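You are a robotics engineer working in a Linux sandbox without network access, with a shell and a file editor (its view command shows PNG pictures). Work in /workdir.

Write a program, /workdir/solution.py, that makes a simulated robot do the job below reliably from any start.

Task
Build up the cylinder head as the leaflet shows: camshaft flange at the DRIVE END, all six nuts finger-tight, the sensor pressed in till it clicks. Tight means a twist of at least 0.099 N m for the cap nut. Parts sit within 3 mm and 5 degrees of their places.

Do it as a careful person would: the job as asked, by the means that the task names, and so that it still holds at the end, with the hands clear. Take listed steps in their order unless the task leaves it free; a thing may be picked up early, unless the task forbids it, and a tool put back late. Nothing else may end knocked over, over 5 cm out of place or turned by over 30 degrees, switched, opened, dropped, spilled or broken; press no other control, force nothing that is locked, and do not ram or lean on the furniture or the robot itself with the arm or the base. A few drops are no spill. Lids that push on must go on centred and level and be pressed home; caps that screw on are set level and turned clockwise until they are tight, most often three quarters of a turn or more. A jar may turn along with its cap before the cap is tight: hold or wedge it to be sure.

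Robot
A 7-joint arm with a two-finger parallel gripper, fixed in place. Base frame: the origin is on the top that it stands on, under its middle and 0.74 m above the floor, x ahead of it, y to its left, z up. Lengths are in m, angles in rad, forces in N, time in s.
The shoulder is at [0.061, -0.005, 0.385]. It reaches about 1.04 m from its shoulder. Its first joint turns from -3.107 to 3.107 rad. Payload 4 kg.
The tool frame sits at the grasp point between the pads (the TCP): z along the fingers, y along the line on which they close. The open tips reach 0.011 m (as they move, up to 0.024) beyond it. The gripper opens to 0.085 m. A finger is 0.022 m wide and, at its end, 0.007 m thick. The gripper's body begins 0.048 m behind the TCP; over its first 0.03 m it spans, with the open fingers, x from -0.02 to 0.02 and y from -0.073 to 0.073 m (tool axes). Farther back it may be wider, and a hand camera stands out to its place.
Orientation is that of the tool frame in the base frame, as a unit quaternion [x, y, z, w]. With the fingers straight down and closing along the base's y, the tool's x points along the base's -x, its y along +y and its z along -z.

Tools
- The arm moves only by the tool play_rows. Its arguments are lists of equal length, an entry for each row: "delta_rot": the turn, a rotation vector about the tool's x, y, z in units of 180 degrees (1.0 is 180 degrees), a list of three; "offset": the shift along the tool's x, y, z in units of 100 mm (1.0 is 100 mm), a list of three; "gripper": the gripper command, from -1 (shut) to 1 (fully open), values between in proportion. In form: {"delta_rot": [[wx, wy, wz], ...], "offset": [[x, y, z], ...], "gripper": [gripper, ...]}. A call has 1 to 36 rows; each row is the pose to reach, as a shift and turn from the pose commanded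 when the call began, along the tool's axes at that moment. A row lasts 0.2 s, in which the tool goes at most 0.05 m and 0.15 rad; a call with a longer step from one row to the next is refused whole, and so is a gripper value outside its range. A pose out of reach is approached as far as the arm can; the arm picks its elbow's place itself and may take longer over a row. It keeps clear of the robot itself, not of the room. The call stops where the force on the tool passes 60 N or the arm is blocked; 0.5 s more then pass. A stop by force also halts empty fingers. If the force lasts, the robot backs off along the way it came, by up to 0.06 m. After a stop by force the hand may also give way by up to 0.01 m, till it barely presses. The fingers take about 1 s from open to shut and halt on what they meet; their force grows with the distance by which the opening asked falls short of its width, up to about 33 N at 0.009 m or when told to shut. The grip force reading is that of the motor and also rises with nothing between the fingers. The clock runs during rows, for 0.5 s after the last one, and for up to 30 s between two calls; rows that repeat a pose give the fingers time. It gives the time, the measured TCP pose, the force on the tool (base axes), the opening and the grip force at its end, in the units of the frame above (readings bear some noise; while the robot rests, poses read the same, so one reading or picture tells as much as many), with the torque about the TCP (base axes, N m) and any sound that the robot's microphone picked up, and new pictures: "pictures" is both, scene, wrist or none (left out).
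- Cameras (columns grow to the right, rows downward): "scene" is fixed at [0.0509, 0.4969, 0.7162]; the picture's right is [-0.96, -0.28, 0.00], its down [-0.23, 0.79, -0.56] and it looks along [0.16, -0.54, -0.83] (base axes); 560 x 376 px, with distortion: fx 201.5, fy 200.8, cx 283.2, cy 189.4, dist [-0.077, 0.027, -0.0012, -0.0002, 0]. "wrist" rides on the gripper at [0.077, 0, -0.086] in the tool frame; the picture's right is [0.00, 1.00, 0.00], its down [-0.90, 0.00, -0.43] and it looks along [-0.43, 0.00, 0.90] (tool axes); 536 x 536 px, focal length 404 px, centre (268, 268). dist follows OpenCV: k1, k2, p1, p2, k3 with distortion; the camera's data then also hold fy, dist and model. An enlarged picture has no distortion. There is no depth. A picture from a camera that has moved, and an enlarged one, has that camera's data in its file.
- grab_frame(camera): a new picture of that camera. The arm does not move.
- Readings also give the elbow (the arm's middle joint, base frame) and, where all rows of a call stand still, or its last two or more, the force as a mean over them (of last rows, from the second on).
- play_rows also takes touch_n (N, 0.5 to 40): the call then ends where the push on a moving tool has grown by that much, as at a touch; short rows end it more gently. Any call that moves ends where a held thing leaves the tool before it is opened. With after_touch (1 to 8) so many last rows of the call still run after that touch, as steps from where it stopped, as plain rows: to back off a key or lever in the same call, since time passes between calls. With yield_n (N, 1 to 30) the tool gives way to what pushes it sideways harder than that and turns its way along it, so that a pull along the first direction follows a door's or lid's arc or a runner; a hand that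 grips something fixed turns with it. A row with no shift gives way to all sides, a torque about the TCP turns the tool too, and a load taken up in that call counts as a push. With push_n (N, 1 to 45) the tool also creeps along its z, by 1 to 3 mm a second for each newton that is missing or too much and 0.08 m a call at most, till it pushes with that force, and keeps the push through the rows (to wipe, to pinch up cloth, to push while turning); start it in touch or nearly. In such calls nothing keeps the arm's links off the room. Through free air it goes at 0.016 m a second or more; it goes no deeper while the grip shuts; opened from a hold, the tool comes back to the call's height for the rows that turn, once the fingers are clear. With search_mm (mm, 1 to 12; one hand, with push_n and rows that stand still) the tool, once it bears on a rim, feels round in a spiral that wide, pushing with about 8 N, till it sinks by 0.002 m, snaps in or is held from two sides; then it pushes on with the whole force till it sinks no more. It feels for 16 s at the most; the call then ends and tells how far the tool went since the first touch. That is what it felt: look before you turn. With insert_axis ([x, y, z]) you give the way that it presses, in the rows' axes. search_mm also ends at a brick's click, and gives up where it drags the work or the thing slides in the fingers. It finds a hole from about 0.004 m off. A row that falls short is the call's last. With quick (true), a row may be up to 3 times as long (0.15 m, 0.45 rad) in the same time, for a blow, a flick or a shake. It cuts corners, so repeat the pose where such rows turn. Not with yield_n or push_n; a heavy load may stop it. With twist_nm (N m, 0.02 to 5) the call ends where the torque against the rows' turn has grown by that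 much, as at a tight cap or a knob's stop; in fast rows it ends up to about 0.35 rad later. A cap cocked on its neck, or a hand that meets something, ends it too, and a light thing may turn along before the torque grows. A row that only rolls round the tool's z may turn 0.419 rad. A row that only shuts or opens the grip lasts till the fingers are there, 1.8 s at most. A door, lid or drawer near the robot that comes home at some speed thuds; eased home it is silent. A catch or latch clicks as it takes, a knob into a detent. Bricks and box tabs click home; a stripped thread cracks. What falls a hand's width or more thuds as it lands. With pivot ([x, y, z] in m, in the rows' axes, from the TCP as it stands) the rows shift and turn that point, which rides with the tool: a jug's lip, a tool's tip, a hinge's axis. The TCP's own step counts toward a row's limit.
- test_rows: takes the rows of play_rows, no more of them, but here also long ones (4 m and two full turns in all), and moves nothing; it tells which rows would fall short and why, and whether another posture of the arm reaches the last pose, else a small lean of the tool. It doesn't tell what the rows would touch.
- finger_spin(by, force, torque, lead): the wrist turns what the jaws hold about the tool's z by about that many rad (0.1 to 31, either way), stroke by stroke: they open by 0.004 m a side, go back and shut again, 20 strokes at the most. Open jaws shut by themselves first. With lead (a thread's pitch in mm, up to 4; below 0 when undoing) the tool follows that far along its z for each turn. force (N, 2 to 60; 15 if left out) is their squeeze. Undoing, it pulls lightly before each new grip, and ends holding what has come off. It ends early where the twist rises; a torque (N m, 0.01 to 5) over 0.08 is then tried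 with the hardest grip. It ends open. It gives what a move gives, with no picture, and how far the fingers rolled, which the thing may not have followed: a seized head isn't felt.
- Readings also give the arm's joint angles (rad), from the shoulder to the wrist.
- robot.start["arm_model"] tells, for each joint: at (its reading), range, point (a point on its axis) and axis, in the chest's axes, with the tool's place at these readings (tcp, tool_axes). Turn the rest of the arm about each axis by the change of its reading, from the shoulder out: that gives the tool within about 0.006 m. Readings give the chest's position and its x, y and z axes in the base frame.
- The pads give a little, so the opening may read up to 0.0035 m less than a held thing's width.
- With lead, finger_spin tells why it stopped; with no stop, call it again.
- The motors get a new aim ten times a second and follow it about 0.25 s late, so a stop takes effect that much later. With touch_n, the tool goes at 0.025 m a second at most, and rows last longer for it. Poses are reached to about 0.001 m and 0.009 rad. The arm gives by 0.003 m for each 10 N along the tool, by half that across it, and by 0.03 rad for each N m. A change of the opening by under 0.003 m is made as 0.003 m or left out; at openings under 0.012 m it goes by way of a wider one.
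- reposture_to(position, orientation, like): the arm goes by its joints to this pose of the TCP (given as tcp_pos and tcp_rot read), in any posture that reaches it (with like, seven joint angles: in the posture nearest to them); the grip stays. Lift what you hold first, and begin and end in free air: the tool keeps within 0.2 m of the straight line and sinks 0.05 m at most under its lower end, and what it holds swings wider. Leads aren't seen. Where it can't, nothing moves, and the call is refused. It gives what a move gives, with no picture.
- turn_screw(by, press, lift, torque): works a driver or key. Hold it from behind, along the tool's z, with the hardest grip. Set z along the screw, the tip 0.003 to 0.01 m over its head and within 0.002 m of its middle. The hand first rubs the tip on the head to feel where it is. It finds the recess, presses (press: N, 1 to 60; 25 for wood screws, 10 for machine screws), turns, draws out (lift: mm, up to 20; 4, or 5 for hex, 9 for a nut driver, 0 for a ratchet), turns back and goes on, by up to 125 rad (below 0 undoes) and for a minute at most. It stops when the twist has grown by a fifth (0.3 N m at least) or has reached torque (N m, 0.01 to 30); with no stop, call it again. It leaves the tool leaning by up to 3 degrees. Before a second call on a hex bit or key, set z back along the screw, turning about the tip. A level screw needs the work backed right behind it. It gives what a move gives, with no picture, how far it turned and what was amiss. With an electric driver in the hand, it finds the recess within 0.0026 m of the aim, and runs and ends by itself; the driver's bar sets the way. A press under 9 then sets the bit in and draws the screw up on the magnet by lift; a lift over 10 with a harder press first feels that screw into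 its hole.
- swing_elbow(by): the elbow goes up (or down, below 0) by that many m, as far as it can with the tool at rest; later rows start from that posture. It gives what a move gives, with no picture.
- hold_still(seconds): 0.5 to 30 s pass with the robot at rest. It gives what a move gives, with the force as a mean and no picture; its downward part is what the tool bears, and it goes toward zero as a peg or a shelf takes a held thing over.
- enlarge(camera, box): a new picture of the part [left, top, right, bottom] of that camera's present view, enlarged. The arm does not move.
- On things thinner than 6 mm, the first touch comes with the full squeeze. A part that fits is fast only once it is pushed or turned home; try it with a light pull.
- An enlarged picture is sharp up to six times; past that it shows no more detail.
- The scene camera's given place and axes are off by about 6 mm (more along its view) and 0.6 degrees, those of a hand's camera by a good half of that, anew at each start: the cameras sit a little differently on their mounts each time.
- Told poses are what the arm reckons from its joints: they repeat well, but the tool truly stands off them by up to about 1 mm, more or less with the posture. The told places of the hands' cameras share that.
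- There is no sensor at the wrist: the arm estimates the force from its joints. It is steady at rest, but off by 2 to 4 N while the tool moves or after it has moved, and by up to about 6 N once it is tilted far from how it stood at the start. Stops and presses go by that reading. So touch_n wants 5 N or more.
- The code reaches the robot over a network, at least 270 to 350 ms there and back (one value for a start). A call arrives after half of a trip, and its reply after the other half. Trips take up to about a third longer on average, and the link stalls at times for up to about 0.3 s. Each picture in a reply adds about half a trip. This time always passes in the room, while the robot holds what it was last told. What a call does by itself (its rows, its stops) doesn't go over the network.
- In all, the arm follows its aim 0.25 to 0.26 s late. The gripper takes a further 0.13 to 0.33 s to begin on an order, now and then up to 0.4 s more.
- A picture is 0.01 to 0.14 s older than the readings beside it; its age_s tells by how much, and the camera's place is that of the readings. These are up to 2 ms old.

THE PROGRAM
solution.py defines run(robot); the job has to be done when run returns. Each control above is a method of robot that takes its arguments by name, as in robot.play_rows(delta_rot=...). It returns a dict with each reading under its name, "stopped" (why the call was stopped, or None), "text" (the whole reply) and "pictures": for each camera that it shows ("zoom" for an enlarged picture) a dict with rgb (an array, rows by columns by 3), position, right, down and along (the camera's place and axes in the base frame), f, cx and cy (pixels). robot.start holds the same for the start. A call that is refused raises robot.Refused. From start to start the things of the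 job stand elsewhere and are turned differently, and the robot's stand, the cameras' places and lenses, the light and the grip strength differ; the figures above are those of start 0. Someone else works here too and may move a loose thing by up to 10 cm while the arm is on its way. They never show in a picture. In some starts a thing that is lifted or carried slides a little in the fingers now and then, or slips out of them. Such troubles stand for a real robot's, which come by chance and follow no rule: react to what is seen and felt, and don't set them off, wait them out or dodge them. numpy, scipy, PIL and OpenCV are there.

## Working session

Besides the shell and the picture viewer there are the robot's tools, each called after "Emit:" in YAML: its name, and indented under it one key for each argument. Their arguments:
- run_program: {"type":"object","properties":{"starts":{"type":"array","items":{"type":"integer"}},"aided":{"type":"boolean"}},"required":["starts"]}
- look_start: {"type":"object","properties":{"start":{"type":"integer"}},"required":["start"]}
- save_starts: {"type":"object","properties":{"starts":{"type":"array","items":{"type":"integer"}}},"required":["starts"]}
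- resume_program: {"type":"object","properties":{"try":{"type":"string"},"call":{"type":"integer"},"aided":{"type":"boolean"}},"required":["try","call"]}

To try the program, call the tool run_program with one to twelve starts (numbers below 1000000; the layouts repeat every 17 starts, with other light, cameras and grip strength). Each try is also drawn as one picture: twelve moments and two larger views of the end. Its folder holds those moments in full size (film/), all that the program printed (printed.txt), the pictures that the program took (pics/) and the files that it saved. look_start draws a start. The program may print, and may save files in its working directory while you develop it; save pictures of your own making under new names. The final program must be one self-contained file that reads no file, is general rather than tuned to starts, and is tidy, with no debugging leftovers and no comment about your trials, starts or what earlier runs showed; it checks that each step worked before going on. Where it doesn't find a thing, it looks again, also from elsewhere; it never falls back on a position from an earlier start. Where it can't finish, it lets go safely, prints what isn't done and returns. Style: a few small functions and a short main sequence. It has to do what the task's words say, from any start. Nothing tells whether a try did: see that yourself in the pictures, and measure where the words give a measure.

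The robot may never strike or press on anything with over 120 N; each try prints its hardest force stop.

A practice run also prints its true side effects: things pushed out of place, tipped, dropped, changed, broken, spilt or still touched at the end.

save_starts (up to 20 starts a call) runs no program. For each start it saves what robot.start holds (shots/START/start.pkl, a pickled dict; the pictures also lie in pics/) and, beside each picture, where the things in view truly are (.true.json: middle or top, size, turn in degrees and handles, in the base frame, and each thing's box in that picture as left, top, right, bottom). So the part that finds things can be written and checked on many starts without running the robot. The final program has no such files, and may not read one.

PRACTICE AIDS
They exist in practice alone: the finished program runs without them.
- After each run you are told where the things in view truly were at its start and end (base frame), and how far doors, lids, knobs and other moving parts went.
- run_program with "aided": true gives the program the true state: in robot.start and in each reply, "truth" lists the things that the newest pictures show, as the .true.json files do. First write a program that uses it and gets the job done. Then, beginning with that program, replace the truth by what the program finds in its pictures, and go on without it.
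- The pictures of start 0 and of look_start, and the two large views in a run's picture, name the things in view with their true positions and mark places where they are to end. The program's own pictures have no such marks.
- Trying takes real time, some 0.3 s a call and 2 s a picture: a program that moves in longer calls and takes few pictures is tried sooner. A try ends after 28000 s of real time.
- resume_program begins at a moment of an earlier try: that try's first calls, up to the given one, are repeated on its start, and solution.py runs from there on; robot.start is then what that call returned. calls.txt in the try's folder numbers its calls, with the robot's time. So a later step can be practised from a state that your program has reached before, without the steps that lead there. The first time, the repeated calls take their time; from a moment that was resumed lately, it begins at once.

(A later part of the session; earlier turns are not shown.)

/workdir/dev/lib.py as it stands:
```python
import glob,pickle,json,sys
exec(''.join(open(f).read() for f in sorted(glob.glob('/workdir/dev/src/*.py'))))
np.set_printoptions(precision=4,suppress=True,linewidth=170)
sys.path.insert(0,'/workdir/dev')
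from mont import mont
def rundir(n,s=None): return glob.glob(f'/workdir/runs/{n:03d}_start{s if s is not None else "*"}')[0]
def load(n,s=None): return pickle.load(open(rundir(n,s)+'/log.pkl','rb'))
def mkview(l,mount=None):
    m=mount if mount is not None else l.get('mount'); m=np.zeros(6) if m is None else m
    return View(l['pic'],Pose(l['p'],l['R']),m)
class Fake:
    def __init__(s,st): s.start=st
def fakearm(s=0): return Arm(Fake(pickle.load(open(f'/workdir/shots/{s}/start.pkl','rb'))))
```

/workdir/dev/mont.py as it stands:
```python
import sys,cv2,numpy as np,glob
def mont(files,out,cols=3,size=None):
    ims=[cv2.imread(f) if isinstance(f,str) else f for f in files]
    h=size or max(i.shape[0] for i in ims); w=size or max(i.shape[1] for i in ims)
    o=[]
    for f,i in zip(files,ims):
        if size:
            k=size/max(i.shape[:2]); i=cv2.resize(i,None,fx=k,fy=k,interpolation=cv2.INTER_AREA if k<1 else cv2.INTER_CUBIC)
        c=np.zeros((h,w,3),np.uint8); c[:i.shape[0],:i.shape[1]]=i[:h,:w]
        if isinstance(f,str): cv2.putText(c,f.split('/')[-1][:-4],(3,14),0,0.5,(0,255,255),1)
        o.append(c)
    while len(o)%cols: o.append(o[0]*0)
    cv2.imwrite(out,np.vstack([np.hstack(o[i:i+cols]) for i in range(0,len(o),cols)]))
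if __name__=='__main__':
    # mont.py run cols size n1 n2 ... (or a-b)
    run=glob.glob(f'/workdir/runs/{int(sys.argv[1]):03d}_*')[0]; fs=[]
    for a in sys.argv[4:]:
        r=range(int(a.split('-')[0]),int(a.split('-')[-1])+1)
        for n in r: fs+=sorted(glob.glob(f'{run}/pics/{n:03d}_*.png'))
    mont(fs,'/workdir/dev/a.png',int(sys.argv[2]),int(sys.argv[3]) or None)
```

Emit:
run_program:
  starts: [2,3,4,5,6,7,8,9]
  aided: true

```text
start 2: the program ran to its end; ended at 54 s after 30 calls; force stops 0; side effects: none; picture: runs/012_start2/film.png
truly, at the start (base frame, m): bucket tappet middle [0.245, -0.166, 0.016], turned -172.0 degrees; bucket tappet middle [0.382, -0.226, 0.016], turned 163.0 degrees; bucket tappet middle [0.141, -0.119, 0.013], turned 46.0 degrees; bucket tappet middle [0.446, -0.327, 0.013], turned 39.0 degrees; bucket tappet middle [0.285, -0.238, 0.016], turned 20.0 degrees; bucket tappet middle [0.172, -0.318, 0.013], turned -23.0 degrees; camshaft middle [0.409, 0.182, 0.034], turned 89.0 degrees; bearing cap middle [0.384, 0.729, 0.011], turned -10.0 degrees; bearing cap middle [0.423, 0.504, 0.014], turned 154.0 degrees; bearing cap middle [0.17, 0.428, 0.011], turned 167.0 degrees; cap nut middle [0.338, 0.535, 0.009], turned 132.0 degrees; cap nut middle [0.247, 0.568, 0.009], turned 144.0 degrees; cap nut middle [0.393, 0.575, 0.009], turned -180.0 degrees; cap nut middle [0.311, 0.613, 0.009], turned -13.0 degrees; cap nut middle [0.353, 0.595, 0.009], turned -138.0 degrees; cap nut middle [0.223, 0.693, 0.006], turned -173.0 degrees
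truly, at the end (base frame, m): bucket tappet middle [0.245, -0.166, 0.016], turned -172.0 degrees; bucket tappet middle [0.382, -0.226, 0.016], turned 163.0 degrees; bucket tappet middle [0.141, -0.119, 0.013], turned 46.0 degrees; bucket tappet middle [0.446, -0.327, 0.013], turned 39.0 degrees; bucket tappet middle [0.172, -0.318, 0.013], turned -23.0 degrees; camshaft middle [0.409, 0.182, 0.034], turned 89.0 degrees; bearing cap middle [0.384, 0.729, 0.011], turned -10.0 degrees; bearing cap middle [0.423, 0.504, 0.014], turned 154.0 degrees; bearing cap middle [0.17, 0.428, 0.011], turned 167.0 degrees; cap nut middle [0.338, 0.535, 0.009], turned 132.0 degrees; cap nut middle [0.247, 0.568, 0.009], turned 144.0 degrees; cap nut middle [0.393, 0.575, 0.009], turned -180.0 degrees; cap nut middle [0.311, 0.613, 0.009], turned -13.0 degrees; cap nut middle [0.353, 0.595, 0.009], turned -138.0 degrees; cap nut middle [0.223, 0.693, 0.006], turned -173.0 degrees; camshaft sensor middle [0.194, 0.156, 0.011], turned -36.0 degrees
polar [ 1.2962  0.4754  0.3831  0.     -0.      1.8474] [1.312, 0.417, 0.03, 1.401, -0.012, 1.323, 1.859]
rough [0.2762 0.2114 0.    ] -1.5689282482737232
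cal [0.2751 0.2105 0.    ] 90.04339839464477 [-0.0016 -0.0001  0.0006 -0.0026  0.0015  0.0009] 0.07510864590631172
cal [ 0.2752  0.2105 -0.0001] 90.04535755459631 [-0.0015 -0.0001  0.0007 -0.0024  0.0014  0.0007] 0.08165647495489736
 real 35

start 3: the program ran to its end; ended at 46 s after 26 calls; force stops 0; side effects: none; picture: runs/012_start3/film.png
truly, at the start (base frame, m): bucket tappet middle [0.554, -0.235, 0.013], turned -45.0 degrees; bucket tappet middle [0.403, -0.119, 0.016], turned 8.0 degrees; bucket tappet middle [0.228, -0.09, 0.013], turned 43.0 degrees; bucket tappet middle [0.273, -0.354, 0.013], turned -27.0 degrees; bucket tappet middle [0.418, -0.191, 0.016], turned -12.0 degrees; bucket tappet middle [0.547, -0.119, 0.013], turned 39.0 degrees; bucket tappet middle [0.393, -0.247, 0.016], turned -26.0 degrees; bucket tappet middle [0.461, -0.346, 0.013], turned -126.0 degrees; camshaft middle [0.519, 0.188, 0.034], turned 91.0 degrees; bearing cap middle [0.16, 0.58, 0.011], turned -20.0 degrees; bearing cap middle [0.466, 0.487, 0.014], turned 33.0 degrees; bearing cap middle [0.398, 0.402, 0.013], turned -62.0 degrees; cap nut middle [0.355, 0.619, 0.006], turned -173.0 degrees; camshaft sensor middle [0.303, -0.207, 0.014], turned 115.0 degrees
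truly, at the end (base frame, m): bucket tappet middle [0.228, -0.09, 0.013], turned 43.0 degrees; bucket tappet middle [0.273, -0.354, 0.013], turned -27.0 degrees; bucket tappet middle [0.547, -0.119, 0.013], turned 39.0 degrees; camshaft middle [0.519, 0.188, 0.034], turned 91.0 degrees; bearing cap middle [0.16, 0.58, 0.011], turned -20.0 degrees; bearing cap middle [0.466, 0.487, 0.014], turned 33.0 degrees; bearing cap middle [0.398, 0.402, 0.013], turned -62.0 degrees; cap nut middle [0.295, 0.492, 0.009], turned 114.0 degrees; cap nut middle [0.128, 0.381, 0.006], turned -72.0 degrees; cap nut middle [0.355, 0.619, 0.006], turned -173.0 degrees; cap nut middle [0.234, 0.527, 0.006], turned 93.0 degrees; cylinder head leaflet middle [-0.033, 0.484, 0.133], turned 90.0 degrees; camshaft rest middle [0.519, 0.198, 0.019], turned 91.0 degrees
polar [-0.3508  0.4865  0.3632  0.     -0.     -2.7908] [0.129, 0.531, 0.796, 1.426, -0.38, 1.344, -2.459]
rough [ 0.3264  0.1575 -0.    ] 1.572187008848304
cal [ 0.3247  0.1602 -0.    ] 90.0578961304218 [-0.0015 -0.0024  0.0031 -0.0115 -0.001   0.0017] 0.10261724539509011
cal [0.3246 0.1602 0.0001] 90.0113943267755 [-0.0016 -0.0026  0.0031 -0.0121 -0.0006  0.0026] 0.11653035689118951
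 real 30

start 4: the program ran to its end; ended at 50 s after 28 calls; force stops 0; side effects: none; picture: runs/012_start4/film.png
truly, at the start (base frame, m): bucket tappet middle [0.23, -0.418, 0.016], turned -53.0 degrees; bucket tappet middle [-0.052, -0.384, 0.013], turned 118.0 degrees; bucket tappet middle [0.16, -0.444, 0.016], turned -11.0 degrees; bucket tappet middle [0.054, -0.567, 0.013], turned 179.0 degrees; bucket tappet middle [0.039, -0.272, 0.013], turned 71.0 degrees; bucket tappet middle [-0.058, -0.496, 0.013], turned 156.0 degrees; bucket tappet middle [0.092, -0.383, 0.016], turned 91.0 degrees; bucket tappet middle [0.115, -0.6, 0.013], turned -72.0 degrees; camshaft middle [0.43, -0.245, 0.034], turned 57.0 degrees; bearing cap middle [0.673, 0.285, 0.011], turned -36.0 degrees; bearing cap middle [0.657, 0.198, 0.014], turned 38.0 degrees; bearing cap middle [0.662, 0.031, 0.014], turned 157.0 degrees; cap nut middle [0.608, 0.057, 0.009], turned -168.0 degrees; cap nut middle [0.435, 0.121, 0.006], turned 45.0 degrees; cap nut middle [0.543, 0.103, 0.009], turned 67.0 degrees; cap nut middle [0.58, 0.089, 0.009], turned 49.0 degrees
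truly, at the end (base frame, m): bucket tappet middle [0.23, -0.418, 0.016], turned -53.0 degrees; bucket tappet middle [-0.052, -0.384, 0.013], turned 118.0 degrees; bucket tappet middle [0.16, -0.444, 0.016], turned -11.0 degrees; bucket tappet middle [0.054, -0.567, 0.013], turned 179.0 degrees; bucket tappet middle [0.039, -0.272, 0.013], turned 71.0 degrees; bucket tappet middle [-0.058, -0.496, 0.013], turned 156.0 degrees; bucket tappet middle [0.092, -0.383, 0.016], turned 91.0 degrees; bucket tappet middle [0.115, -0.6, 0.013], turned -72.0 degrees; camshaft middle [0.43, -0.245, 0.034], turned 57.0 degrees; bearing cap middle [0.673, 0.285, 0.011], turned -36.0 degrees; bearing cap middle [0.657, 0.198, 0.014], turned 38.0 degrees; bearing cap middle [0.662, 0.031, 0.014], turned 157.0 degrees; cap nut middle [0.435, 0.121, 0.006], turned 45.0 degrees; cap nut middle [0.543, 0.103, 0.009], turned 67.0 degrees; camshaft sensor middle [0.141, -0.242, 0.011], turned 42.0 degrees; cylinder head leaflet middle [0.282, 0.268, 0.133], turned 60.0 degrees
polar [ 0.1988  0.394   0.403   0.     -0.      2.9428] [-0.564, 0.398, -1.084, 1.597, 0.358, 1.363, 2.58]
rough [ 0.3382 -0.1136  0.    ] -2.3526056174463474
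cal [ 0.343  -0.1168  0.    ] 44.98266433741227 [ 0.0023 -0.0023  0.0024  0.0018  0.004   0.0048] 0.09080580610185507
cal [ 0.343  -0.1169  0.0001] 44.99094650821081 [ 0.0022 -0.0024  0.0023  0.0013  0.0044  0.0046] 0.08777503701594469
 real 33

start 5: the program ran to its end; ended at 53 s after 30 calls; force stops 0; side effects: none; picture: runs/012_start5/film.png
truly, at the start (base frame, m): bucket tappet middle [0.35, -0.085, 0.016], turned 35.0 degrees; bucket tappet middle [0.349, -0.184, 0.016], turned -6.0 degrees; bucket tappet middle [0.356, -0.279, 0.013], turned -125.0 degrees; bucket tappet middle [0.408, -0.023, 0.013], turned 139.0 degrees; bucket tappet middle [0.443, -0.273, 0.013], turned -67.0 degrees; bucket tappet middle [0.306, -0.265, 0.013], turned 1.0 degrees; bucket tappet middle [0.195, -0.11, 0.014], turned -38.0 degrees; bucket tappet middle [0.242, -0.255, 0.015], turned 90.0 degrees; camshaft middle [0.502, 0.21, 0.021], turned 92.0 degrees; bearing cap middle [0.359, 0.44, 0.013], turned 10.0 degrees; bearing cap middle [0.288, 0.679, 0.013], turned 148.0 degrees; bearing cap middle [0.189, 0.5, 0.011], turned -5.0 degrees; cap nut middle [0.367, 0.653, 0.009], turned -81.0 degrees; camshaft sensor middle [0.389, 0.087, 0.011], turned -38.0 degrees; camshaft rest middle [0.44, 0.211, 0.019], turned 90.0 degrees; sensor stand middle [0.292, -0.077, 0.012], turned 90.0 degrees
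truly, at the end (base frame, m): bucket tappet middle [0.35, -0.085, 0.016], turned 35.0 degrees; bucket tappet middle [0.349, -0.184, 0.016], turned -6.0 degrees; bucket tappet middle [0.356, -0.279, 0.013], turned -125.0 degrees; bucket tappet middle [0.408, -0.023, 0.013], turned 139.0 degrees; bucket tappet middle [0.443, -0.273, 0.013], turned -67.0 degrees; bucket tappet middle [0.306, -0.265, 0.013], turned 1.0 degrees; bucket tappet middle [0.195, -0.11, 0.014], turned -38.0 degrees; bucket tappet middle [0.242, -0.255, 0.015], turned 90.0 degrees; camshaft middle [0.502, 0.21, 0.021], turned 92.0 degrees; bearing cap middle [0.359, 0.44, 0.013], turned 10.0 degrees; bearing cap middle [0.288, 0.679, 0.013], turned 148.0 degrees; bearing cap middle [0.189, 0.5, 0.011], turned -5.0 degrees; cap nut middle [0.332, 0.537, 0.009], turned 104.0 degrees; cap nut middle [0.241, 0.536, 0.009], turned -131.0 degrees; cap nut middle [0.367, 0.653, 0.009], turned -81.0 degrees; camshaft sensor middle [0.389, 0.087, 0.011], turned -38.0 degrees
polar [ 0.4333  0.3744  0.3418 -0.0036  0.0017  2.7083] [-0.192, 0.33, -0.815, 1.798, 0.267, 1.129, 2.429]
rough [0.2747 0.2088 0.    ] 1.573552036581223
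cal [ 0.2747  0.2103 -0.    ] 90.01094824443845 [-0.0009 -0.0025 -0.0026 -0.0048  0.0015  0.0051] 0.08628398475745071
cal [0.2747 0.2103 0.    ] 90.02404746471711 [-0.0007 -0.0025 -0.0025 -0.0045  0.0008  0.0047] 0.08715994815818817
 real 35

start 6: the program ran to its end; ended at 56 s after 30 calls; force stops 0; side effects: none; picture: runs/012_start6/film.png
truly, at the start (base frame, m): bucket tappet middle [0.512, -0.235, 0.013], turned -58.0 degrees; bucket tappet middle [0.392, -0.046, 0.016], turned -86.0 degrees; bucket tappet middle [0.468, -0.1, 0.016], turned 102.0 degrees; bucket tappet middle [0.34, -0.138, 0.016], turned 154.0 degrees; bucket tappet middle [0.197, -0.23, 0.013], turned -148.0 degrees; bucket tappet middle [0.402, -0.129, 0.016], turned 166.0 degrees; bucket tappet middle [0.545, -0.08, 0.013], turned 14.0 degrees; bucket tappet middle [0.43, -0.253, 0.013], turned -22.0 degrees; camshaft middle [0.476, 0.246, 0.034], turned 98.0 degrees; bearing cap middle [0.374, 0.547, 0.014], turned -60.0 degrees; bearing cap middle [0.355, 0.77, 0.011], turned -111.0 degrees; bearing cap middle [0.252, 0.744, 0.011], turned -127.0 degrees; camshaft sensor middle [0.147, -0.017, 0.011], turned -14.0 degrees; sensor stand middle [0.342, -0.027, 0.012], turned 90.0 degrees; camshaft rest middle [0.475, 0.256, 0.019], turned 98.0 degrees
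truly, at the end (base frame, m): bucket tappet middle [0.512, -0.235, 0.013], turned -58.0 degrees; bucket tappet middle [0.392, -0.046, 0.016], turned -86.0 degrees; bucket tappet middle [0.468, -0.1, 0.016], turned 102.0 degrees; bucket tappet middle [0.34, -0.138, 0.016], turned 154.0 degrees; bucket tappet middle [0.197, -0.23, 0.013], turned -148.0 degrees; bucket tappet middle [0.402, -0.129, 0.016], turned 166.0 degrees; bucket tappet middle [0.545, -0.08, 0.013], turned 14.0 degrees; bucket tappet middle [0.43, -0.253, 0.013], turned -22.0 degrees; camshaft middle [0.476, 0.246, 0.034], turned 98.0 degrees; bearing cap middle [0.374, 0.547, 0.014], turned -60.0 degrees; bearing cap middle [0.355, 0.77, 0.011], turned -111.0 degrees; bearing cap middle [0.252, 0.744, 0.011], turned -127.0 degrees; cap nut middle [0.214, 0.476, 0.006], turned -154.0 degrees; cap nut middle [0.213, 0.61, 0.006], turned -177.0 degrees; cap nut middle [0.292, 0.553, 0.009], turned 176.0 degrees; cap nut middle [0.287, 0.595, 0.009], turned -13.0 degrees
polar [ 0.0648  0.3998  0.3879 -0.0001 -0.002   3.0788] [-0.702, 0.449, -1.124, 1.614, 0.414, 1.34, 2.662]
rough [0.3249 0.2614 0.    ] 1.5668922494463007
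cal [0.3258 0.2603 0.    ] 89.9724735133788 [ 0.0007 -0.0005  0.0083  0.0026 -0.0039 -0.0007] 0.09895209733573651
cal [0.3259 0.2603 0.    ] 90.03727051233923 [ 0.0002 -0.0004  0.0081  0.003  -0.0024 -0.0013] 0.0995094005832381
 real 38

start 7: the program ran to its end; ended at 53 s after 30 calls; force stops 0; side effects: none; picture: runs/012_start7/film.png
truly, at the start (base frame, m): bucket tappet middle [0.449, -0.026, 0.016], turned 147.0 degrees; bucket tappet middle [0.2, -0.011, 0.013], turned -89.0 degrees; bucket tappet middle [0.41, 0.052, 0.013], turned -152.0 degrees; bucket tappet middle [0.357, -0.23, 0.013], turned -48.0 degrees; bucket tappet middle [0.427, -0.094, 0.016], turned -123.0 degrees; bucket tappet middle [0.529, -0.073, 0.015], turned -171.0 degrees; bucket tappet middle [0.36, -0.142, 0.016], turned 124.0 degrees; bucket tappet middle [0.413, 0.136, 0.013], turned 13.0 degrees; camshaft middle [0.506, 0.24, 0.034], turned 86.0 degrees; bearing cap middle [0.45, 0.517, 0.013], turned 23.0 degrees; bearing cap middle [0.181, 0.38, 0.011], turned -94.0 degrees; bearing cap middle [0.402, 0.791, 0.011], turned -165.0 degrees; cap nut middle [0.373, 0.549, 0.009], turned 88.0 degrees; cap nut middle [0.187, 0.735, 0.006], turned -50.0 degrees; camshaft sensor middle [0.32, -0.082, 0.014], turned -3.0 degrees; camshaft rest middle [0.507, 0.25, 0.019], turned 86.0 degrees
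truly, at the end (base frame, m): bucket tappet middle [0.449, -0.026, 0.016], turned 147.0 degrees; bucket tappet middle [0.2, -0.011, 0.013], turned -89.0 degrees; bucket tappet middle [0.41, 0.052, 0.013], turned -152.0 degrees; bucket tappet middle [0.357, -0.23, 0.013], turned -48.0 degrees; bucket tappet middle [0.427, -0.094, 0.016], turned -123.0 degrees; bucket tappet middle [0.529, -0.073, 0.015], turned -171.0 degrees; bucket tappet middle [0.36, -0.142, 0.016], turned 124.0 degrees; bucket tappet middle [0.413, 0.136, 0.013], turned 13.0 degrees; camshaft middle [0.506, 0.24, 0.034], turned 86.0 degrees; bearing cap middle [0.45, 0.517, 0.013], turned 23.0 degrees; bearing cap middle [0.181, 0.38, 0.011], turned -94.0 degrees; bearing cap middle [0.402, 0.791, 0.011], turned -165.0 degrees; cap nut middle [0.329, 0.59, 0.009], turned 85.0 degrees; cap nut middle [0.373, 0.549, 0.009], turned 88.0 degrees; cap nut middle [0.187, 0.735, 0.006], turned -50.0 degrees; camshaft sensor middle [0.32, -0.082, 0.014], turned -3.0 degrees
polar [ 0.6502  0.4878  0.3642  0.     -0.      2.4934] [0.506, 0.473, -0.225, 1.391, 0.106, 1.29, 2.407]
rough [0.3288 0.2636 0.    ] -1.5703009045267657
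cal [0.3243 0.2596 0.    ] 90.06435495304304 [-0.0028  0.0019  0.0012 -0.0068 -0.0012 -0.0029] 0.10645619016264618
cal [ 0.3242  0.2596 -0.0001] 89.93995273130511 [-0.0022  0.0015  0.0014 -0.0081 -0.0036 -0.0017] 0.161071926119007
 real 36

start 8: the program ran to its end; ended at 46 s after 26 calls; force stops 0; side effects: none; picture: runs/012_start8/film.png
truly, at the start (base frame, m): bucket tappet middle [0.418, -0.262, 0.013], turned -104.0 degrees; bucket tappet middle [0.435, -0.099, 0.016], turned -57.0 degrees; bucket tappet middle [0.328, -0.083, 0.016], turned -120.0 degrees; bucket tappet middle [0.414, 0.023, 0.013], turned 174.0 degrees; bucket tappet middle [0.514, -0.245, 0.013], turned -21.0 degrees; bucket tappet middle [0.27, -0.265, 0.013], turned -116.0 degrees; bucket tappet middle [0.166, -0.115, 0.013], turned -45.0 degrees; bucket tappet middle [0.429, 0.164, 0.013], turned 107.0 degrees; camshaft middle [0.506, 0.246, 0.034], turned 93.0 degrees; bearing cap middle [0.242, 0.698, 0.013], turned 42.0 degrees; bearing cap middle [0.359, 0.754, 0.011], turned 178.0 degrees; bearing cap middle [0.415, 0.49, 0.013], turned 14.0 degrees; cap nut middle [0.309, 0.667, 0.009], turned 174.0 degrees; cap nut middle [0.176, 0.625, 0.006], turned -157.0 degrees; camshaft sensor middle [0.237, 0.031, 0.011], turned -132.0 degrees; sensor stand middle [0.342, -0.027, 0.012], turned 90.0 degrees
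truly, at the end (base frame, m): bucket tappet middle [0.418, -0.262, 0.013], turned -104.0 degrees; bucket tappet middle [0.435, -0.099, 0.016], turned -57.0 degrees; bucket tappet middle [0.328, -0.083, 0.016], turned -120.0 degrees; bucket tappet middle [0.414, 0.023, 0.013], turned 174.0 degrees; bucket tappet middle [0.514, -0.245, 0.013], turned -21.0 degrees; bucket tappet middle [0.429, 0.164, 0.013], turned 107.0 degrees; camshaft middle [0.506, 0.246, 0.034], turned 93.0 degrees; bearing cap middle [0.242, 0.698, 0.013], turned 42.0 degrees; bearing cap middle [0.359, 0.754, 0.011], turned 178.0 degrees; bearing cap middle [0.415, 0.49, 0.013], turned 14.0 degrees; cap nut middle [0.287, 0.577, 0.009], turned 3.0 degrees; cap nut middle [0.309, 0.667, 0.009], turned 174.0 degrees; cap nut middle [0.176, 0.625, 0.006], turned -157.0 degrees; cap nut middle [0.343, 0.549, 0.009], turned -49.0 degrees; cylinder head leaflet middle [0.003, 0.619, 0.133], turned 85.0 degrees; camshaft rest middle [0.505, 0.256, 0.019], turned 93.0 degrees
polar [-0.3659  0.4055  0.4032  0.     -0.     -2.7757] [0.309, 0.311, 0.92, 1.609, -0.251, 1.347, -2.499]
rough [ 0.328   0.2566 -0.    ] 1.560969285047513
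cal [0.3254 0.2595 0.    ] 89.99610083402277 [-0.0027  0.0005  0.0011 -0.0037  0.0007 -0.0083] 0.115656745119594
cal [ 0.3255  0.2594 -0.0003] 89.98372311878697 [-0.0026  0.0007  0.0013 -0.0026  0.0004 -0.0081] 0.10590342971647715
 real 30

start 9: the program ran to its end; ended at 50 s after 30 calls; force stops 0; side effects: none; picture: runs/012_start9/film.png
truly, at the start (base frame, m): bucket tappet middle [0.346, -0.099, 0.016], turned 142.0 degrees; bucket tappet middle [0.193, -0.146, 0.013], turned -179.0 degrees; bucket tappet middle [0.412, 0.159, 0.013], turned -42.0 degrees; bucket tappet middle [0.393, -0.271, 0.013], turned 179.0 degrees; bucket tappet middle [0.477, -0.019, 0.016], turned -37.0 degrees; bucket tappet middle [0.546, -0.01, 0.013], turned -68.0 degrees; bucket tappet middle [0.249, -0.044, 0.015], turned 83.0 degrees; bucket tappet middle [0.495, -0.236, 0.013], turned -88.0 degrees; camshaft middle [0.495, 0.27, 0.034], turned 93.0 degrees; bearing cap middle [0.341, 0.574, 0.014], turned -12.0 degrees; bearing cap middle [0.365, 0.758, 0.011], turned 72.0 degrees; bearing cap middle [0.436, 0.595, 0.014], turned 14.0 degrees; camshaft rest middle [0.495, 0.281, 0.019], turned 93.0 degrees
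truly, at the end (base frame, m): bucket tappet middle [0.477, -0.019, 0.016], turned -37.0 degrees; bucket tappet middle [0.546, -0.01, 0.013], turned -68.0 degrees; bucket tappet middle [0.495, -0.236, 0.013], turned -88.0 degrees; camshaft middle [0.495, 0.27, 0.034], turned 93.0 degrees; bearing cap middle [0.341, 0.574, 0.014], turned -12.0 degrees; bearing cap middle [0.365, 0.758, 0.011], turned 72.0 degrees; bearing cap middle [0.436, 0.595, 0.014], turned 14.0 degrees; cap nut middle [0.285, 0.535, 0.009], turned 152.0 degrees; cap nut middle [0.177, 0.49, 0.006], turned 59.0 degrees; cylinder head leaflet middle [-0.021, 0.545, 0.133], turned 100.0 degrees
polar [ 0.5517  0.4916  0.365   0.     -0.      2.5899] [0.335, 0.494, -0.347, 1.374, 0.169, 1.304, 2.452]
rough [ 0.325   0.2594 -0.    ] -1.571900512681504
cal [ 0.3257  0.26   -0.    ] 89.85329324866632 [-0.0001 -0.0023 -0.0015 -0.0045  0.0015  0.0017] 0.11760932826445014
cal [0.3257 0.2601 0.0001] 89.98222410521116 [-0.0005 -0.0018 -0.0016 -0.003   0.0032 -0.    ] 0.1726343353926154
 real 35
```

Emit:
run_program:
  starts: [10,11,12,13,14,15,16]
  aided: true

```text
start 10: the program ran to its end; ended at 55 s after 30 calls; force stops 0; side effects: none; picture: runs/013_start10/film.png
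truly, at the start (base frame, m): bucket tappet middle [0.483, -0.173, 0.016], turned -114.0 degrees; bucket tappet middle [0.501, -0.252, 0.013], turned -165.0 degrees; bucket tappet middle [0.419, 0.188, 0.013], turned 89.0 degrees; bucket tappet middle [0.421, 0.065, 0.013], turned 33.0 degrees; bucket tappet middle [0.396, -0.098, 0.016], turned -45.0 degrees; bucket tappet middle [0.206, 0.055, 0.013], turned -62.0 degrees; bucket tappet middle [0.195, -0.118, 0.013], turned -113.0 degrees; bucket tappet middle [0.406, -0.035, 0.016], turned 136.0 degrees; camshaft middle [0.507, 0.277, 0.034], turned 91.0 degrees; bearing cap middle [0.46, 0.587, 0.014], turned -170.0 degrees; bearing cap middle [0.467, 0.679, 0.014], turned -138.0 degrees; bearing cap middle [0.243, 0.52, 0.011], turned -161.0 degrees; cap nut middle [0.36, 0.547, 0.009], turned 100.0 degrees; cap nut middle [0.312, 0.609, 0.009], turned 64.0 degrees; cap nut middle [0.469, 0.766, 0.006], turned 167.0 degrees; cap nut middle [0.337, 0.653, 0.009], turned -145.0 degrees
truly, at the end (base frame, m): bucket tappet middle [0.483, -0.173, 0.016], turned -114.0 degrees; bucket tappet middle [0.501, -0.252, 0.013], turned -165.0 degrees; bucket tappet middle [0.419, 0.188, 0.013], turned 89.0 degrees; bucket tappet middle [0.421, 0.065, 0.013], turned 33.0 degrees; bucket tappet middle [0.396, -0.098, 0.016], turned -45.0 degrees; bucket tappet middle [0.206, 0.055, 0.013], turned -62.0 degrees; bucket tappet middle [0.195, -0.118, 0.013], turned -113.0 degrees; bucket tappet middle [0.406, -0.035, 0.016], turned 136.0 degrees; camshaft middle [0.507, 0.277, 0.034], turned 91.0 degrees; bearing cap middle [0.46, 0.587, 0.014], turned -170.0 degrees; bearing cap middle [0.467, 0.679, 0.014], turned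 -138.0 degrees; bearing cap middle [0.243, 0.52, 0.011], turned -161.0 degrees; cap nut middle [0.378, 0.581, 0.009], turned 1.0 degrees; cap nut middle [0.36, 0.547, 0.009], turned 100.0 degrees; cap nut middle [0.295, 0.555, 0.009], turned 27.0 degrees; cap nut middle [0.312, 0.609, 0.009], turned 64.0 degrees
polar [ 0.5059  0.4191  0.3535  0.     -0.      2.6377] [0.023, 0.393, -0.675, 1.641, 0.26, 1.201, 2.386]
rough [0.326  0.2548 0.    ] 1.5656157527494519
cal [ 0.3252  0.2598 -0.    ] 89.994793153217 [-0.002  -0.0032 -0.0054  0.0013  0.0006 -0.0032] 0.0757553029823228
cal [0.3252 0.2598 0.    ] 90.09913942544947 [-0.0025 -0.0029 -0.0057  0.002   0.0023 -0.0046] 0.1517995455218072
 real 35

start 11: the program ran to its end; ended at 50 s after 28 calls; force stops 0; side effects: none; picture: runs/013_start11/film.png
truly, at the start (base frame, m): bucket tappet middle [0.382, -0.397, 0.013], turned 49.0 degrees; bucket tappet middle [0.041, -0.469, 0.015], turned 36.0 degrees; bucket tappet middle [0.308, -0.457, 0.013], turned 94.0 degrees; bucket tappet middle [0.207, -0.585, 0.013], turned 87.0 degrees; bucket tappet middle [0.018, -0.316, 0.013], turned -56.0 degrees; bucket tappet middle [0.373, -0.225, 0.013], turned -163.0 degrees; bucket tappet middle [0.08, -0.553, 0.013], turned 10.0 degrees; bucket tappet middle [0.07, -0.195, 0.013], turned -105.0 degrees; camshaft middle [0.453, -0.24, 0.034], turned 45.0 degrees; bearing cap middle [0.576, -0.003, 0.013], turned 81.0 degrees; bearing cap middle [0.499, 0.084, 0.013], turned 158.0 degrees; bearing cap middle [0.76, 0.051, 0.014], turned -38.0 degrees; cap nut middle [0.579, 0.134, 0.009], turned 31.0 degrees; cap nut middle [0.599, 0.066, 0.009], turned 87.0 degrees; cap nut middle [0.647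, 0.041, 0.009], turned -144.0 degrees; cap nut middle [0.765, 0.124, 0.006], turned -31.0 degrees
truly, at the end (base frame, m): bucket tappet middle [0.382, -0.397, 0.013], turned 49.0 degrees; bucket tappet middle [0.041, -0.469, 0.015], turned 36.0 degrees; bucket tappet middle [0.308, -0.457, 0.013], turned 94.0 degrees; bucket tappet middle [0.207, -0.585, 0.013], turned 87.0 degrees; bucket tappet middle [0.018, -0.316, 0.013], turned -56.0 degrees; bucket tappet middle [0.373, -0.225, 0.013], turned -163.0 degrees; bucket tappet middle [0.08, -0.553, 0.013], turned 10.0 degrees; bucket tappet middle [0.07, -0.195, 0.013], turned -105.0 degrees; camshaft middle [0.453, -0.24, 0.034], turned 45.0 degrees; bearing cap middle [0.576, -0.003, 0.013], turned 81.0 degrees; bearing cap middle [0.499, 0.084, 0.013], turned 158.0 degrees; bearing cap middle [0.76, 0.051, 0.014], turned -38.0 degrees; cap nut middle [0.599, 0.066, 0.009], turned 87.0 degrees; cap nut middle [0.647, 0.041, 0.009], turned -144.0 degrees; cap nut middle [0.765, 0.124, 0.006], turned -31.0 degrees; camshaft sensor middle [0.201, -0.358, 0.014], turned 3.0 degrees
polar [-0.2425  0.4851  0.3622  0.0024 -0.0015 -2.8991] [0.284, 0.548, 0.883, 1.438, -0.428, 1.354, -2.524]
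rough [ 0.3437 -0.1171  0.    ] 0.7909202133857198
cal [ 0.3439 -0.1162 -0.    ] 45.13409150102901 [-0.0023  0.0009 -0.0079 -0.0021 -0.003   0.0017] 0.08804616523281084
cal [ 0.3439 -0.1162 -0.0001] 45.131794065375345 [-0.002   0.0014 -0.0078 -0.0004 -0.0041  0.0011] 0.12551033026475977
 real 32

start 12: the program ran to its end; ended at 46 s after 28 calls; force stops 0; side effects: none; picture: runs/013_start12/film.png
truly, at the start (base frame, m): bucket tappet middle [0.121, -0.492, 0.013], turned 4.0 degrees; bucket tappet middle [0.274, -0.424, 0.016], turned -104.0 degrees; bucket tappet middle [0.196, -0.312, 0.016], turned -26.0 degrees; bucket tappet middle [0.248, -0.342, 0.016], turned -95.0 degrees; bucket tappet middle [0.116, -0.279, 0.016], turned -139.0 degrees; bucket tappet middle [0.052, -0.386, 0.013], turned 74.0 degrees; bucket tappet middle [0.202, -0.526, 0.013], turned 177.0 degrees; bucket tappet middle [0.146, -0.385, 0.016], turned 9.0 degrees; camshaft middle [0.513, -0.149, 0.034], turned 38.0 degrees; bearing cap middle [0.888, 0.218, 0.011], turned -111.0 degrees; bearing cap middle [0.73, 0.339, 0.011], turned -75.0 degrees; bearing cap middle [0.827, 0.135, 0.014], turned -8.0 degrees; cap nut middle [0.719, -0.001, 0.007], turned 144.0 degrees; cap nut middle [0.675, 0.09, 0.009], turned 101.0 degrees; cap nut middle [0.758, 0.08, 0.009], turned -94.0 degrees; cap nut middle [0.707, 0.109, 0.009], turned -103.0 degrees
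truly, at the end (base frame, m): bucket tappet middle [0.121, -0.492, 0.013], turned 4.0 degrees; bucket tappet middle [0.274, -0.424, 0.016], turned -104.0 degrees; bucket tappet middle [0.196, -0.312, 0.016], turned -26.0 degrees; bucket tappet middle [0.248, -0.342, 0.016], turned -95.0 degrees; bucket tappet middle [0.116, -0.279, 0.016], turned -139.0 degrees; bucket tappet middle [0.052, -0.386, 0.013], turned 74.0 degrees; bucket tappet middle [0.202, -0.526, 0.013], turned 177.0 degrees; bucket tappet middle [0.146, -0.385, 0.016], turned 9.0 degrees; camshaft middle [0.513, -0.149, 0.034], turned 38.0 degrees; bearing cap middle [0.888, 0.218, 0.011], turned -111.0 degrees; bearing cap middle [0.73, 0.339, 0.011], turned -75.0 degrees; bearing cap middle [0.827, 0.135, 0.014], turned -8.0 degrees; cap nut middle [0.719, -0.001, 0.007], turned 144.0 degrees; cap nut middle [0.675, 0.09, 0.009], turned 101.0 degrees; cap nut middle [0.758, 0.08, 0.009], turned -94.0 degrees; cap nut middle [0.707, 0.109, 0.009], turned -103.0 degrees
polar [ 0.3139  0.4172  0.337   0.     -0.      2.8277] [-0.328, 0.49, -0.948, 1.674, 0.422, 1.197, 2.419]
rough [ 0.415  -0.0487  0.    ] 0.7929939417178886
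cal [ 0.4137 -0.0458 -0.    ] 45.03142306224041 [-0.0043  0.0001 -0.0009 -0.0024  0.0018  0.0064] 0.10468048785105566
cal [ 0.4136 -0.0458  0.0001] 45.003353180846915 [-0.004  -0.0003 -0.0009 -0.0037  0.0007  0.0064] 0.1448885640565436
 real 30

start 13: the program ran to its end; ended at 49 s after 28 calls; force stops 0; side effects: none; picture: runs/013_start13/film.png
truly, at the start (base frame, m): bucket tappet middle [0.134, -0.263, 0.016], turned -75.0 degrees; bucket tappet middle [0.288, -0.361, 0.016], turned 114.0 degrees; bucket tappet middle [0.224, -0.288, 0.016], turned -87.0 degrees; bucket tappet middle [0.109, -0.427, 0.013], turned -171.0 degrees; bucket tappet middle [0.018, -0.261, 0.013], turned -128.0 degrees; bucket tappet middle [0.19, -0.237, 0.016], turned 124.0 degrees; bucket tappet middle [0.37, -0.219, 0.013], turned 160.0 degrees; bucket tappet middle [0.219, -0.181, 0.016], turned 24.0 degrees; camshaft middle [0.576, -0.117, 0.034], turned 45.0 degrees; bearing cap middle [0.634, 0.288, 0.013], turned 70.0 degrees; bearing cap middle [0.816, 0.143, 0.014], turned 35.0 degrees; bearing cap middle [0.836, 0.339, 0.011], turned -145.0 degrees; cap nut middle [0.677, 0.183, 0.009], turned 18.0 degrees; cap nut middle [0.624, 0.193, 0.009], turned 19.0 degrees; cap nut middle [0.769, 0.105, 0.009], turned -5.0 degrees; cap nut middle [0.734, 0.187, 0.009], turned 8.0 degrees
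truly, at the end (base frame, m): bucket tappet middle [0.134, -0.263, 0.016], turned -75.0 degrees; bucket tappet middle [0.224, -0.288, 0.016], turned -87.0 degrees; bucket tappet middle [0.109, -0.427, 0.013], turned -171.0 degrees; bucket tappet middle [0.018, -0.261, 0.013], turned -128.0 degrees; bucket tappet middle [0.19, -0.237, 0.016], turned 124.0 degrees; bucket tappet middle [0.219, -0.181, 0.016], turned 24.0 degrees; camshaft middle [0.576, -0.117, 0.034], turned 45.0 degrees; bearing cap middle [0.634, 0.288, 0.013], turned 70.0 degrees; bearing cap middle [0.816, 0.143, 0.014], turned 35.0 degrees; bearing cap middle [0.836, 0.339, 0.011], turned -145.0 degrees; cap nut middle [0.677, 0.183, 0.009], turned 18.0 degrees; cap nut middle [0.624, 0.193, 0.009], turned 19.0 degrees; cap nut middle [0.769, 0.105, 0.009], turned -5.0 degrees; cap nut middle [0.734, 0.187, 0.009], turned 8.0 degrees; cap nut middle [0.793, 0.211, 0.009], turned 88.0 degrees; cap nut middle [0.688, 0.227, 0.009], turned -49.0 degrees
polar [-0.6225  0.4934  0.411   0.     -0.     -2.5191] [-0.367, 0.461, 0.431, 1.274, -0.188, 1.447, -2.361]
rough [ 0.4455 -0.0101 -0.    ] -2.3582744030415927
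cal [ 0.4493 -0.0108 -0.    ] 45.03321643201784 [ 0.0007 -0.0019 -0.0094 -0.0015 -0.0055 -0.0046] 0.09834707231763673
cal [ 0.4494 -0.0109 -0.0002] 44.99809346874812 [ 0.0009 -0.0015 -0.0093 -0.     -0.0065 -0.0041] 0.16732528518758727
 real 32

start 14: the program ran to its end; ended at 46 s after 26 calls; force stops 0; side effects: none; picture: runs/013_start14/film.png
truly, at the start (base frame, m): bucket tappet middle [0.11, -0.452, 0.013], turned -82.0 degrees; bucket tappet middle [0.198, -0.377, 0.016], turned 31.0 degrees; bucket tappet middle [0.377, -0.385, 0.013], turned 117.0 degrees; bucket tappet middle [0.35, -0.256, 0.013], turned -121.0 degrees; bucket tappet middle [0.444, -0.333, 0.013], turned 43.0 degrees; bucket tappet middle [0.273, -0.355, 0.016], turned -7.0 degrees; bucket tappet middle [0.281, -0.278, 0.016], turned 131.0 degrees; bucket tappet middle [0.112, -0.212, 0.013], turned -63.0 degrees; camshaft middle [0.524, -0.169, 0.034], turned 45.0 degrees; bearing cap middle [0.756, 0.054, 0.014], turned -167.0 degrees; bearing cap middle [0.688, 0.119, 0.014], turned 51.0 degrees; bearing cap middle [0.885, 0.194, 0.011], turned 6.0 degrees; cap nut middle [0.604, 0.184, 0.009], turned -59.0 degrees; cap nut middle [0.617, 0.149, 0.009], turned 5.0 degrees; cap nut middle [0.795, 0.117, 0.009], turned 126.0 degrees; cap nut middle [0.655, 0.208, 0.009], turned 108.0 degrees
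truly, at the end (base frame, m): bucket tappet middle [0.11, -0.452, 0.013], turned -82.0 degrees; bucket tappet middle [0.198, -0.377, 0.016], turned 31.0 degrees; bucket tappet middle [0.377, -0.385, 0.013], turned 117.0 degrees; bucket tappet middle [0.35, -0.256, 0.013], turned -121.0 degrees; bucket tappet middle [0.444, -0.333, 0.013], turned 43.0 degrees; bucket tappet middle [0.273, -0.355, 0.016], turned -7.0 degrees; bucket tappet middle [0.281, -0.278, 0.016], turned 131.0 degrees; bucket tappet middle [0.112, -0.212, 0.013], turned -63.0 degrees; camshaft middle [0.524, -0.169, 0.034], turned 45.0 degrees; bearing cap middle [0.756, 0.054, 0.014], turned -167.0 degrees; bearing cap middle [0.688, 0.119, 0.014], turned 51.0 degrees; bearing cap middle [0.885, 0.194, 0.011], turned 6.0 degrees; cap nut middle [0.604, 0.184, 0.009], turned -59.0 degrees; cap nut middle [0.617, 0.149, 0.009], turned 5.0 degrees; cap nut middle [0.795, 0.117, 0.009], turned 126.0 degrees; cap nut middle [0.655, 0.208, 0.009], turned 108.0 degrees
polar [ 0.0588  0.4425  0.327   0.     -0.      3.0848] [-0.627, 0.66, -1.15, 1.609, 0.623, 1.286, 2.517]
rough [ 0.4125 -0.0449  0.    ] -2.3595173314876092
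cal [ 0.4132 -0.0455 -0.    ] 45.031960845298656 [ 0.0009 -0.001   0.0014 -0.0032  0.0003 -0.0034] 0.08189910128727718
cal [ 0.4133 -0.0455  0.    ] 45.066562719576325 [ 0.0009 -0.0011  0.0014 -0.0034  0.0004 -0.0041] 0.13078549049986066
 real 29

start 15: the program ran to its end; ended at 44 s after 26 calls; force stops 0; side effects: none; picture: runs/013_start15/film.png
truly, at the start (base frame, m): bucket tappet middle [0.468, -0.135, 0.016], turned -94.0 degrees; bucket tappet middle [0.399, -0.065, 0.016], turned 16.0 degrees; bucket tappet middle [0.433, -0.306, 0.013], turned 105.0 degrees; bucket tappet middle [0.36, -0.164, 0.016], turned -143.0 degrees; bucket tappet middle [0.539, 0.116, 0.013], turned -103.0 degrees; bucket tappet middle [0.196, -0.138, 0.013], turned -25.0 degrees; bucket tappet middle [0.28, -0.193, 0.016], turned -123.0 degrees; bucket tappet middle [0.334, -0.276, 0.013], turned -97.0 degrees; camshaft middle [0.466, 0.189, 0.034], turned 92.0 degrees; bearing cap middle [0.393, 0.452, 0.012], turned -93.0 degrees; bearing cap middle [0.466, 0.567, 0.014], turned 177.0 degrees; bearing cap middle [0.503, 0.686, 0.011], turned -73.0 degrees; cap nut middle [0.309, 0.589, 0.009], turned -67.0 degrees; cap nut middle [0.411, 0.716, 0.006], turned -78.0 degrees; cap nut middle [0.37, 0.598, 0.009], turned -12.0 degrees; sensor stand middle [0.342, -0.077, 0.012], turned 90.0 degrees
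truly, at the end (base frame, m): bucket tappet middle [0.468, -0.135, 0.016], turned -94.0 degrees; bucket tappet middle [0.399, -0.065, 0.016], turned 16.0 degrees; bucket tappet middle [0.433, -0.306, 0.013], turned 105.0 degrees; bucket tappet middle [0.36, -0.164, 0.016], turned -143.0 degrees; bucket tappet middle [0.539, 0.116, 0.013], turned -103.0 degrees; bucket tappet middle [0.196, -0.138, 0.013], turned -25.0 degrees; bucket tappet middle [0.28, -0.193, 0.016], turned -123.0 degrees; bucket tappet middle [0.334, -0.276, 0.013], turned -97.0 degrees; camshaft middle [0.466, 0.189, 0.034], turned 92.0 degrees; bearing cap middle [0.393, 0.452, 0.012], turned -93.0 degrees; bearing cap middle [0.466, 0.567, 0.014], turned 177.0 degrees; bearing cap middle [0.503, 0.686, 0.011], turned -73.0 degrees; cap nut middle [0.296, 0.485, 0.009], turned -132.0 degrees; cap nut middle [0.309, 0.589, 0.009], turned -67.0 degrees; cap nut middle [0.411, 0.716, 0.006], turned -78.0 degrees; cap nut middle [0.37, 0.598, 0.009], turned -12.0 degrees
polar [-0.2058  0.4848  0.342   0.0004 -0.002  -2.9337] [0.342, 0.578, 0.918, 1.482, -0.464, 1.311, -2.524]
rough [ 0.3232  0.2051 -0.    ] 1.5693968991441312
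cal [ 0.3247  0.2107 -0.    ] 89.98709609793737 [-0.0052 -0.0003 -0.0063  0.0004 -0.0014 -0.0016] 0.07792629443744659
cal [0.3247 0.2107 0.0001] 90.06136007953141 [-0.0049 -0.0002 -0.0064  0.0003 -0.0019 -0.0032] 0.13713681930067878
 real 29

start 16: the program ran to its end; ended at 52 s after 30 calls; force stops 0; side effects: none; picture: runs/013_start16/film.png
truly, at the start (base frame, m): bucket tappet middle [0.178, -0.209, 0.013], turned 43.0 degrees; bucket tappet middle [0.439, -0.268, 0.013], turned 122.0 degrees; bucket tappet middle [0.467, -0.116, 0.016], turned 12.0 degrees; bucket tappet middle [0.201, -0.056, 0.013], turned 96.0 degrees; bucket tappet middle [0.369, -0.139, 0.016], turned -6.0 degrees; bucket tappet middle [0.291, -0.293, 0.013], turned -177.0 degrees; bucket tappet middle [0.487, -0.333, 0.013], turned 42.0 degrees; bucket tappet middle [0.369, -0.283, 0.013], turned 66.0 degrees; camshaft middle [0.506, 0.197, 0.034], turned 85.0 degrees; bearing cap middle [0.366, 0.514, 0.014], turned 156.0 degrees; bearing cap middle [0.478, 0.722, 0.011], turned -119.0 degrees; bearing cap middle [0.473, 0.624, 0.014], turned 180.0 degrees; cap nut middle [0.461, 0.553, 0.009], turned 129.0 degrees; cap nut middle [0.309, 0.521, 0.009], turned 3.0 degrees; cap nut middle [0.447, 0.506, 0.009], turned 13.0 degrees; cap nut middle [0.369, 0.576, 0.009], turned 95.0 degrees
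truly, at the end (base frame, m): bucket tappet middle [0.467, -0.116, 0.016], turned 12.0 degrees; camshaft middle [0.506, 0.197, 0.034], turned 85.0 degrees; bearing cap middle [0.366, 0.514, 0.014], turned 156.0 degrees; bearing cap middle [0.478, 0.722, 0.011], turned -119.0 degrees; bearing cap middle [0.473, 0.624, 0.014], turned 180.0 degrees; cap nut middle [0.461, 0.553, 0.009], turned 129.0 degrees; cap nut middle [0.309, 0.521, 0.009], turned 3.0 degrees; cap nut middle [0.447, 0.506, 0.009], turned 13.0 degrees; cap nut middle [0.369, 0.576, 0.009], turned 95.0 degrees; cap nut middle [0.231, 0.723, 0.006], turned -38.0 degrees; cap nut middle [0.216, 0.543, 0.006], turned -94.0 degrees; cylinder head leaflet middle [0.065, 0.603, 0.133], turned 93.0 degrees
polar [ 1.1842  0.4389  0.3979  0.     -0.      1.9574] [1.127, 0.325, -0.075, 1.492, 0.024, 1.325, 1.937]
rough [0.3254 0.2109 0.    ] 1.5800012754797506
cal [ 0.325   0.2106 -0.    ] 89.9700937811282 [ 0.0029  0.0007 -0.0101 -0.0055 -0.0008  0.0007] 0.08929375368103365
cal [0.325  0.2106 0.0001] 90.01333033151884 [ 0.0027  0.0007 -0.0103 -0.0055 -0.0003  0.0001] 0.1320254610877214
 real 34
```

```bash
cd /workdir
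cat >> dev/lib.py <<'E'
def survey(s): return load({1:10,0:11}.get(s,12 if s<10 else 13),s)
def truths(L):
    T=[]
    for l in [dict(truth=L[-1]['start'].get('truth'))]+L[:-1]:
        t=l.get('truth')
        if not t: continue
        if isinstance(t,dict): t=sum(t.values(),[]) if all(isinstance(v,list) for v in t.values()) else t
        for e in t:
            m=e.get('middle') or e.get('top')
            if not any(q['name']==e['name'] and np.linalg.norm(np.array(q.get('middle') or q.get('top'))-m)<0.008 for q in T): T.append(e)
    return T
E
cat > dev/t.py <<'E'
exec(open('/workdir/dev/lib.py').read())
L=survey(0); print(type(L[0]['truth'])); print(str(L[0]['truth'])[:900])
E
python3 dev/t.py
```

```text
<class 'list'>
[{'name': 'bucket tappet', 'centre': [0.505, -0.169, 0.016], 'size': [0.031, 0.031, 0.026], 'yaw': -159.0, 'tilt': 0, 'foot_top_z': [0.003, 0.029]}, {'name': 'bucket tappet', 'centre': [0.389, -0.349, 0.013], 'size': [0.031, 0.031, 0.026], 'yaw': -80.0, 'tilt': 0, 'foot_top_z': [0.0, 0.026]}, {'name': 'bucket tappet', 'centre': [0.433, -0.189, 0.016], 'size': [0.031, 0.031, 0.026], 'yaw': -93.0, 'tilt': 0, 'foot_top_z': [0.003, 0.029]}, {'name': 'bucket tappet', 'centre': [0.312, -0.278, 0.016], 'size': [0.031, 0.031, 0.026], 'yaw': -126.0, 'tilt': 0, 'foot_top_z': [0.003, 0.029]}, {'name': 'bucket tappet', 'centre': [0.276, -0.183, 0.016], 'size': [0.031, 0.031, 0.026], 'yaw': 174.0, 'tilt': 0, 'foot_top_z': [0.003, 0.029]}, {'name': 'bucket tappet', 'centre': [0.54, -0.277, 0.013], 'size': [0.031, 0.031, 0.026], 'yaw': 99.0, 'tilt': 0, 'foot_top_z': [0.0, 0.026]}, {'name': 'bucket tapp
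```

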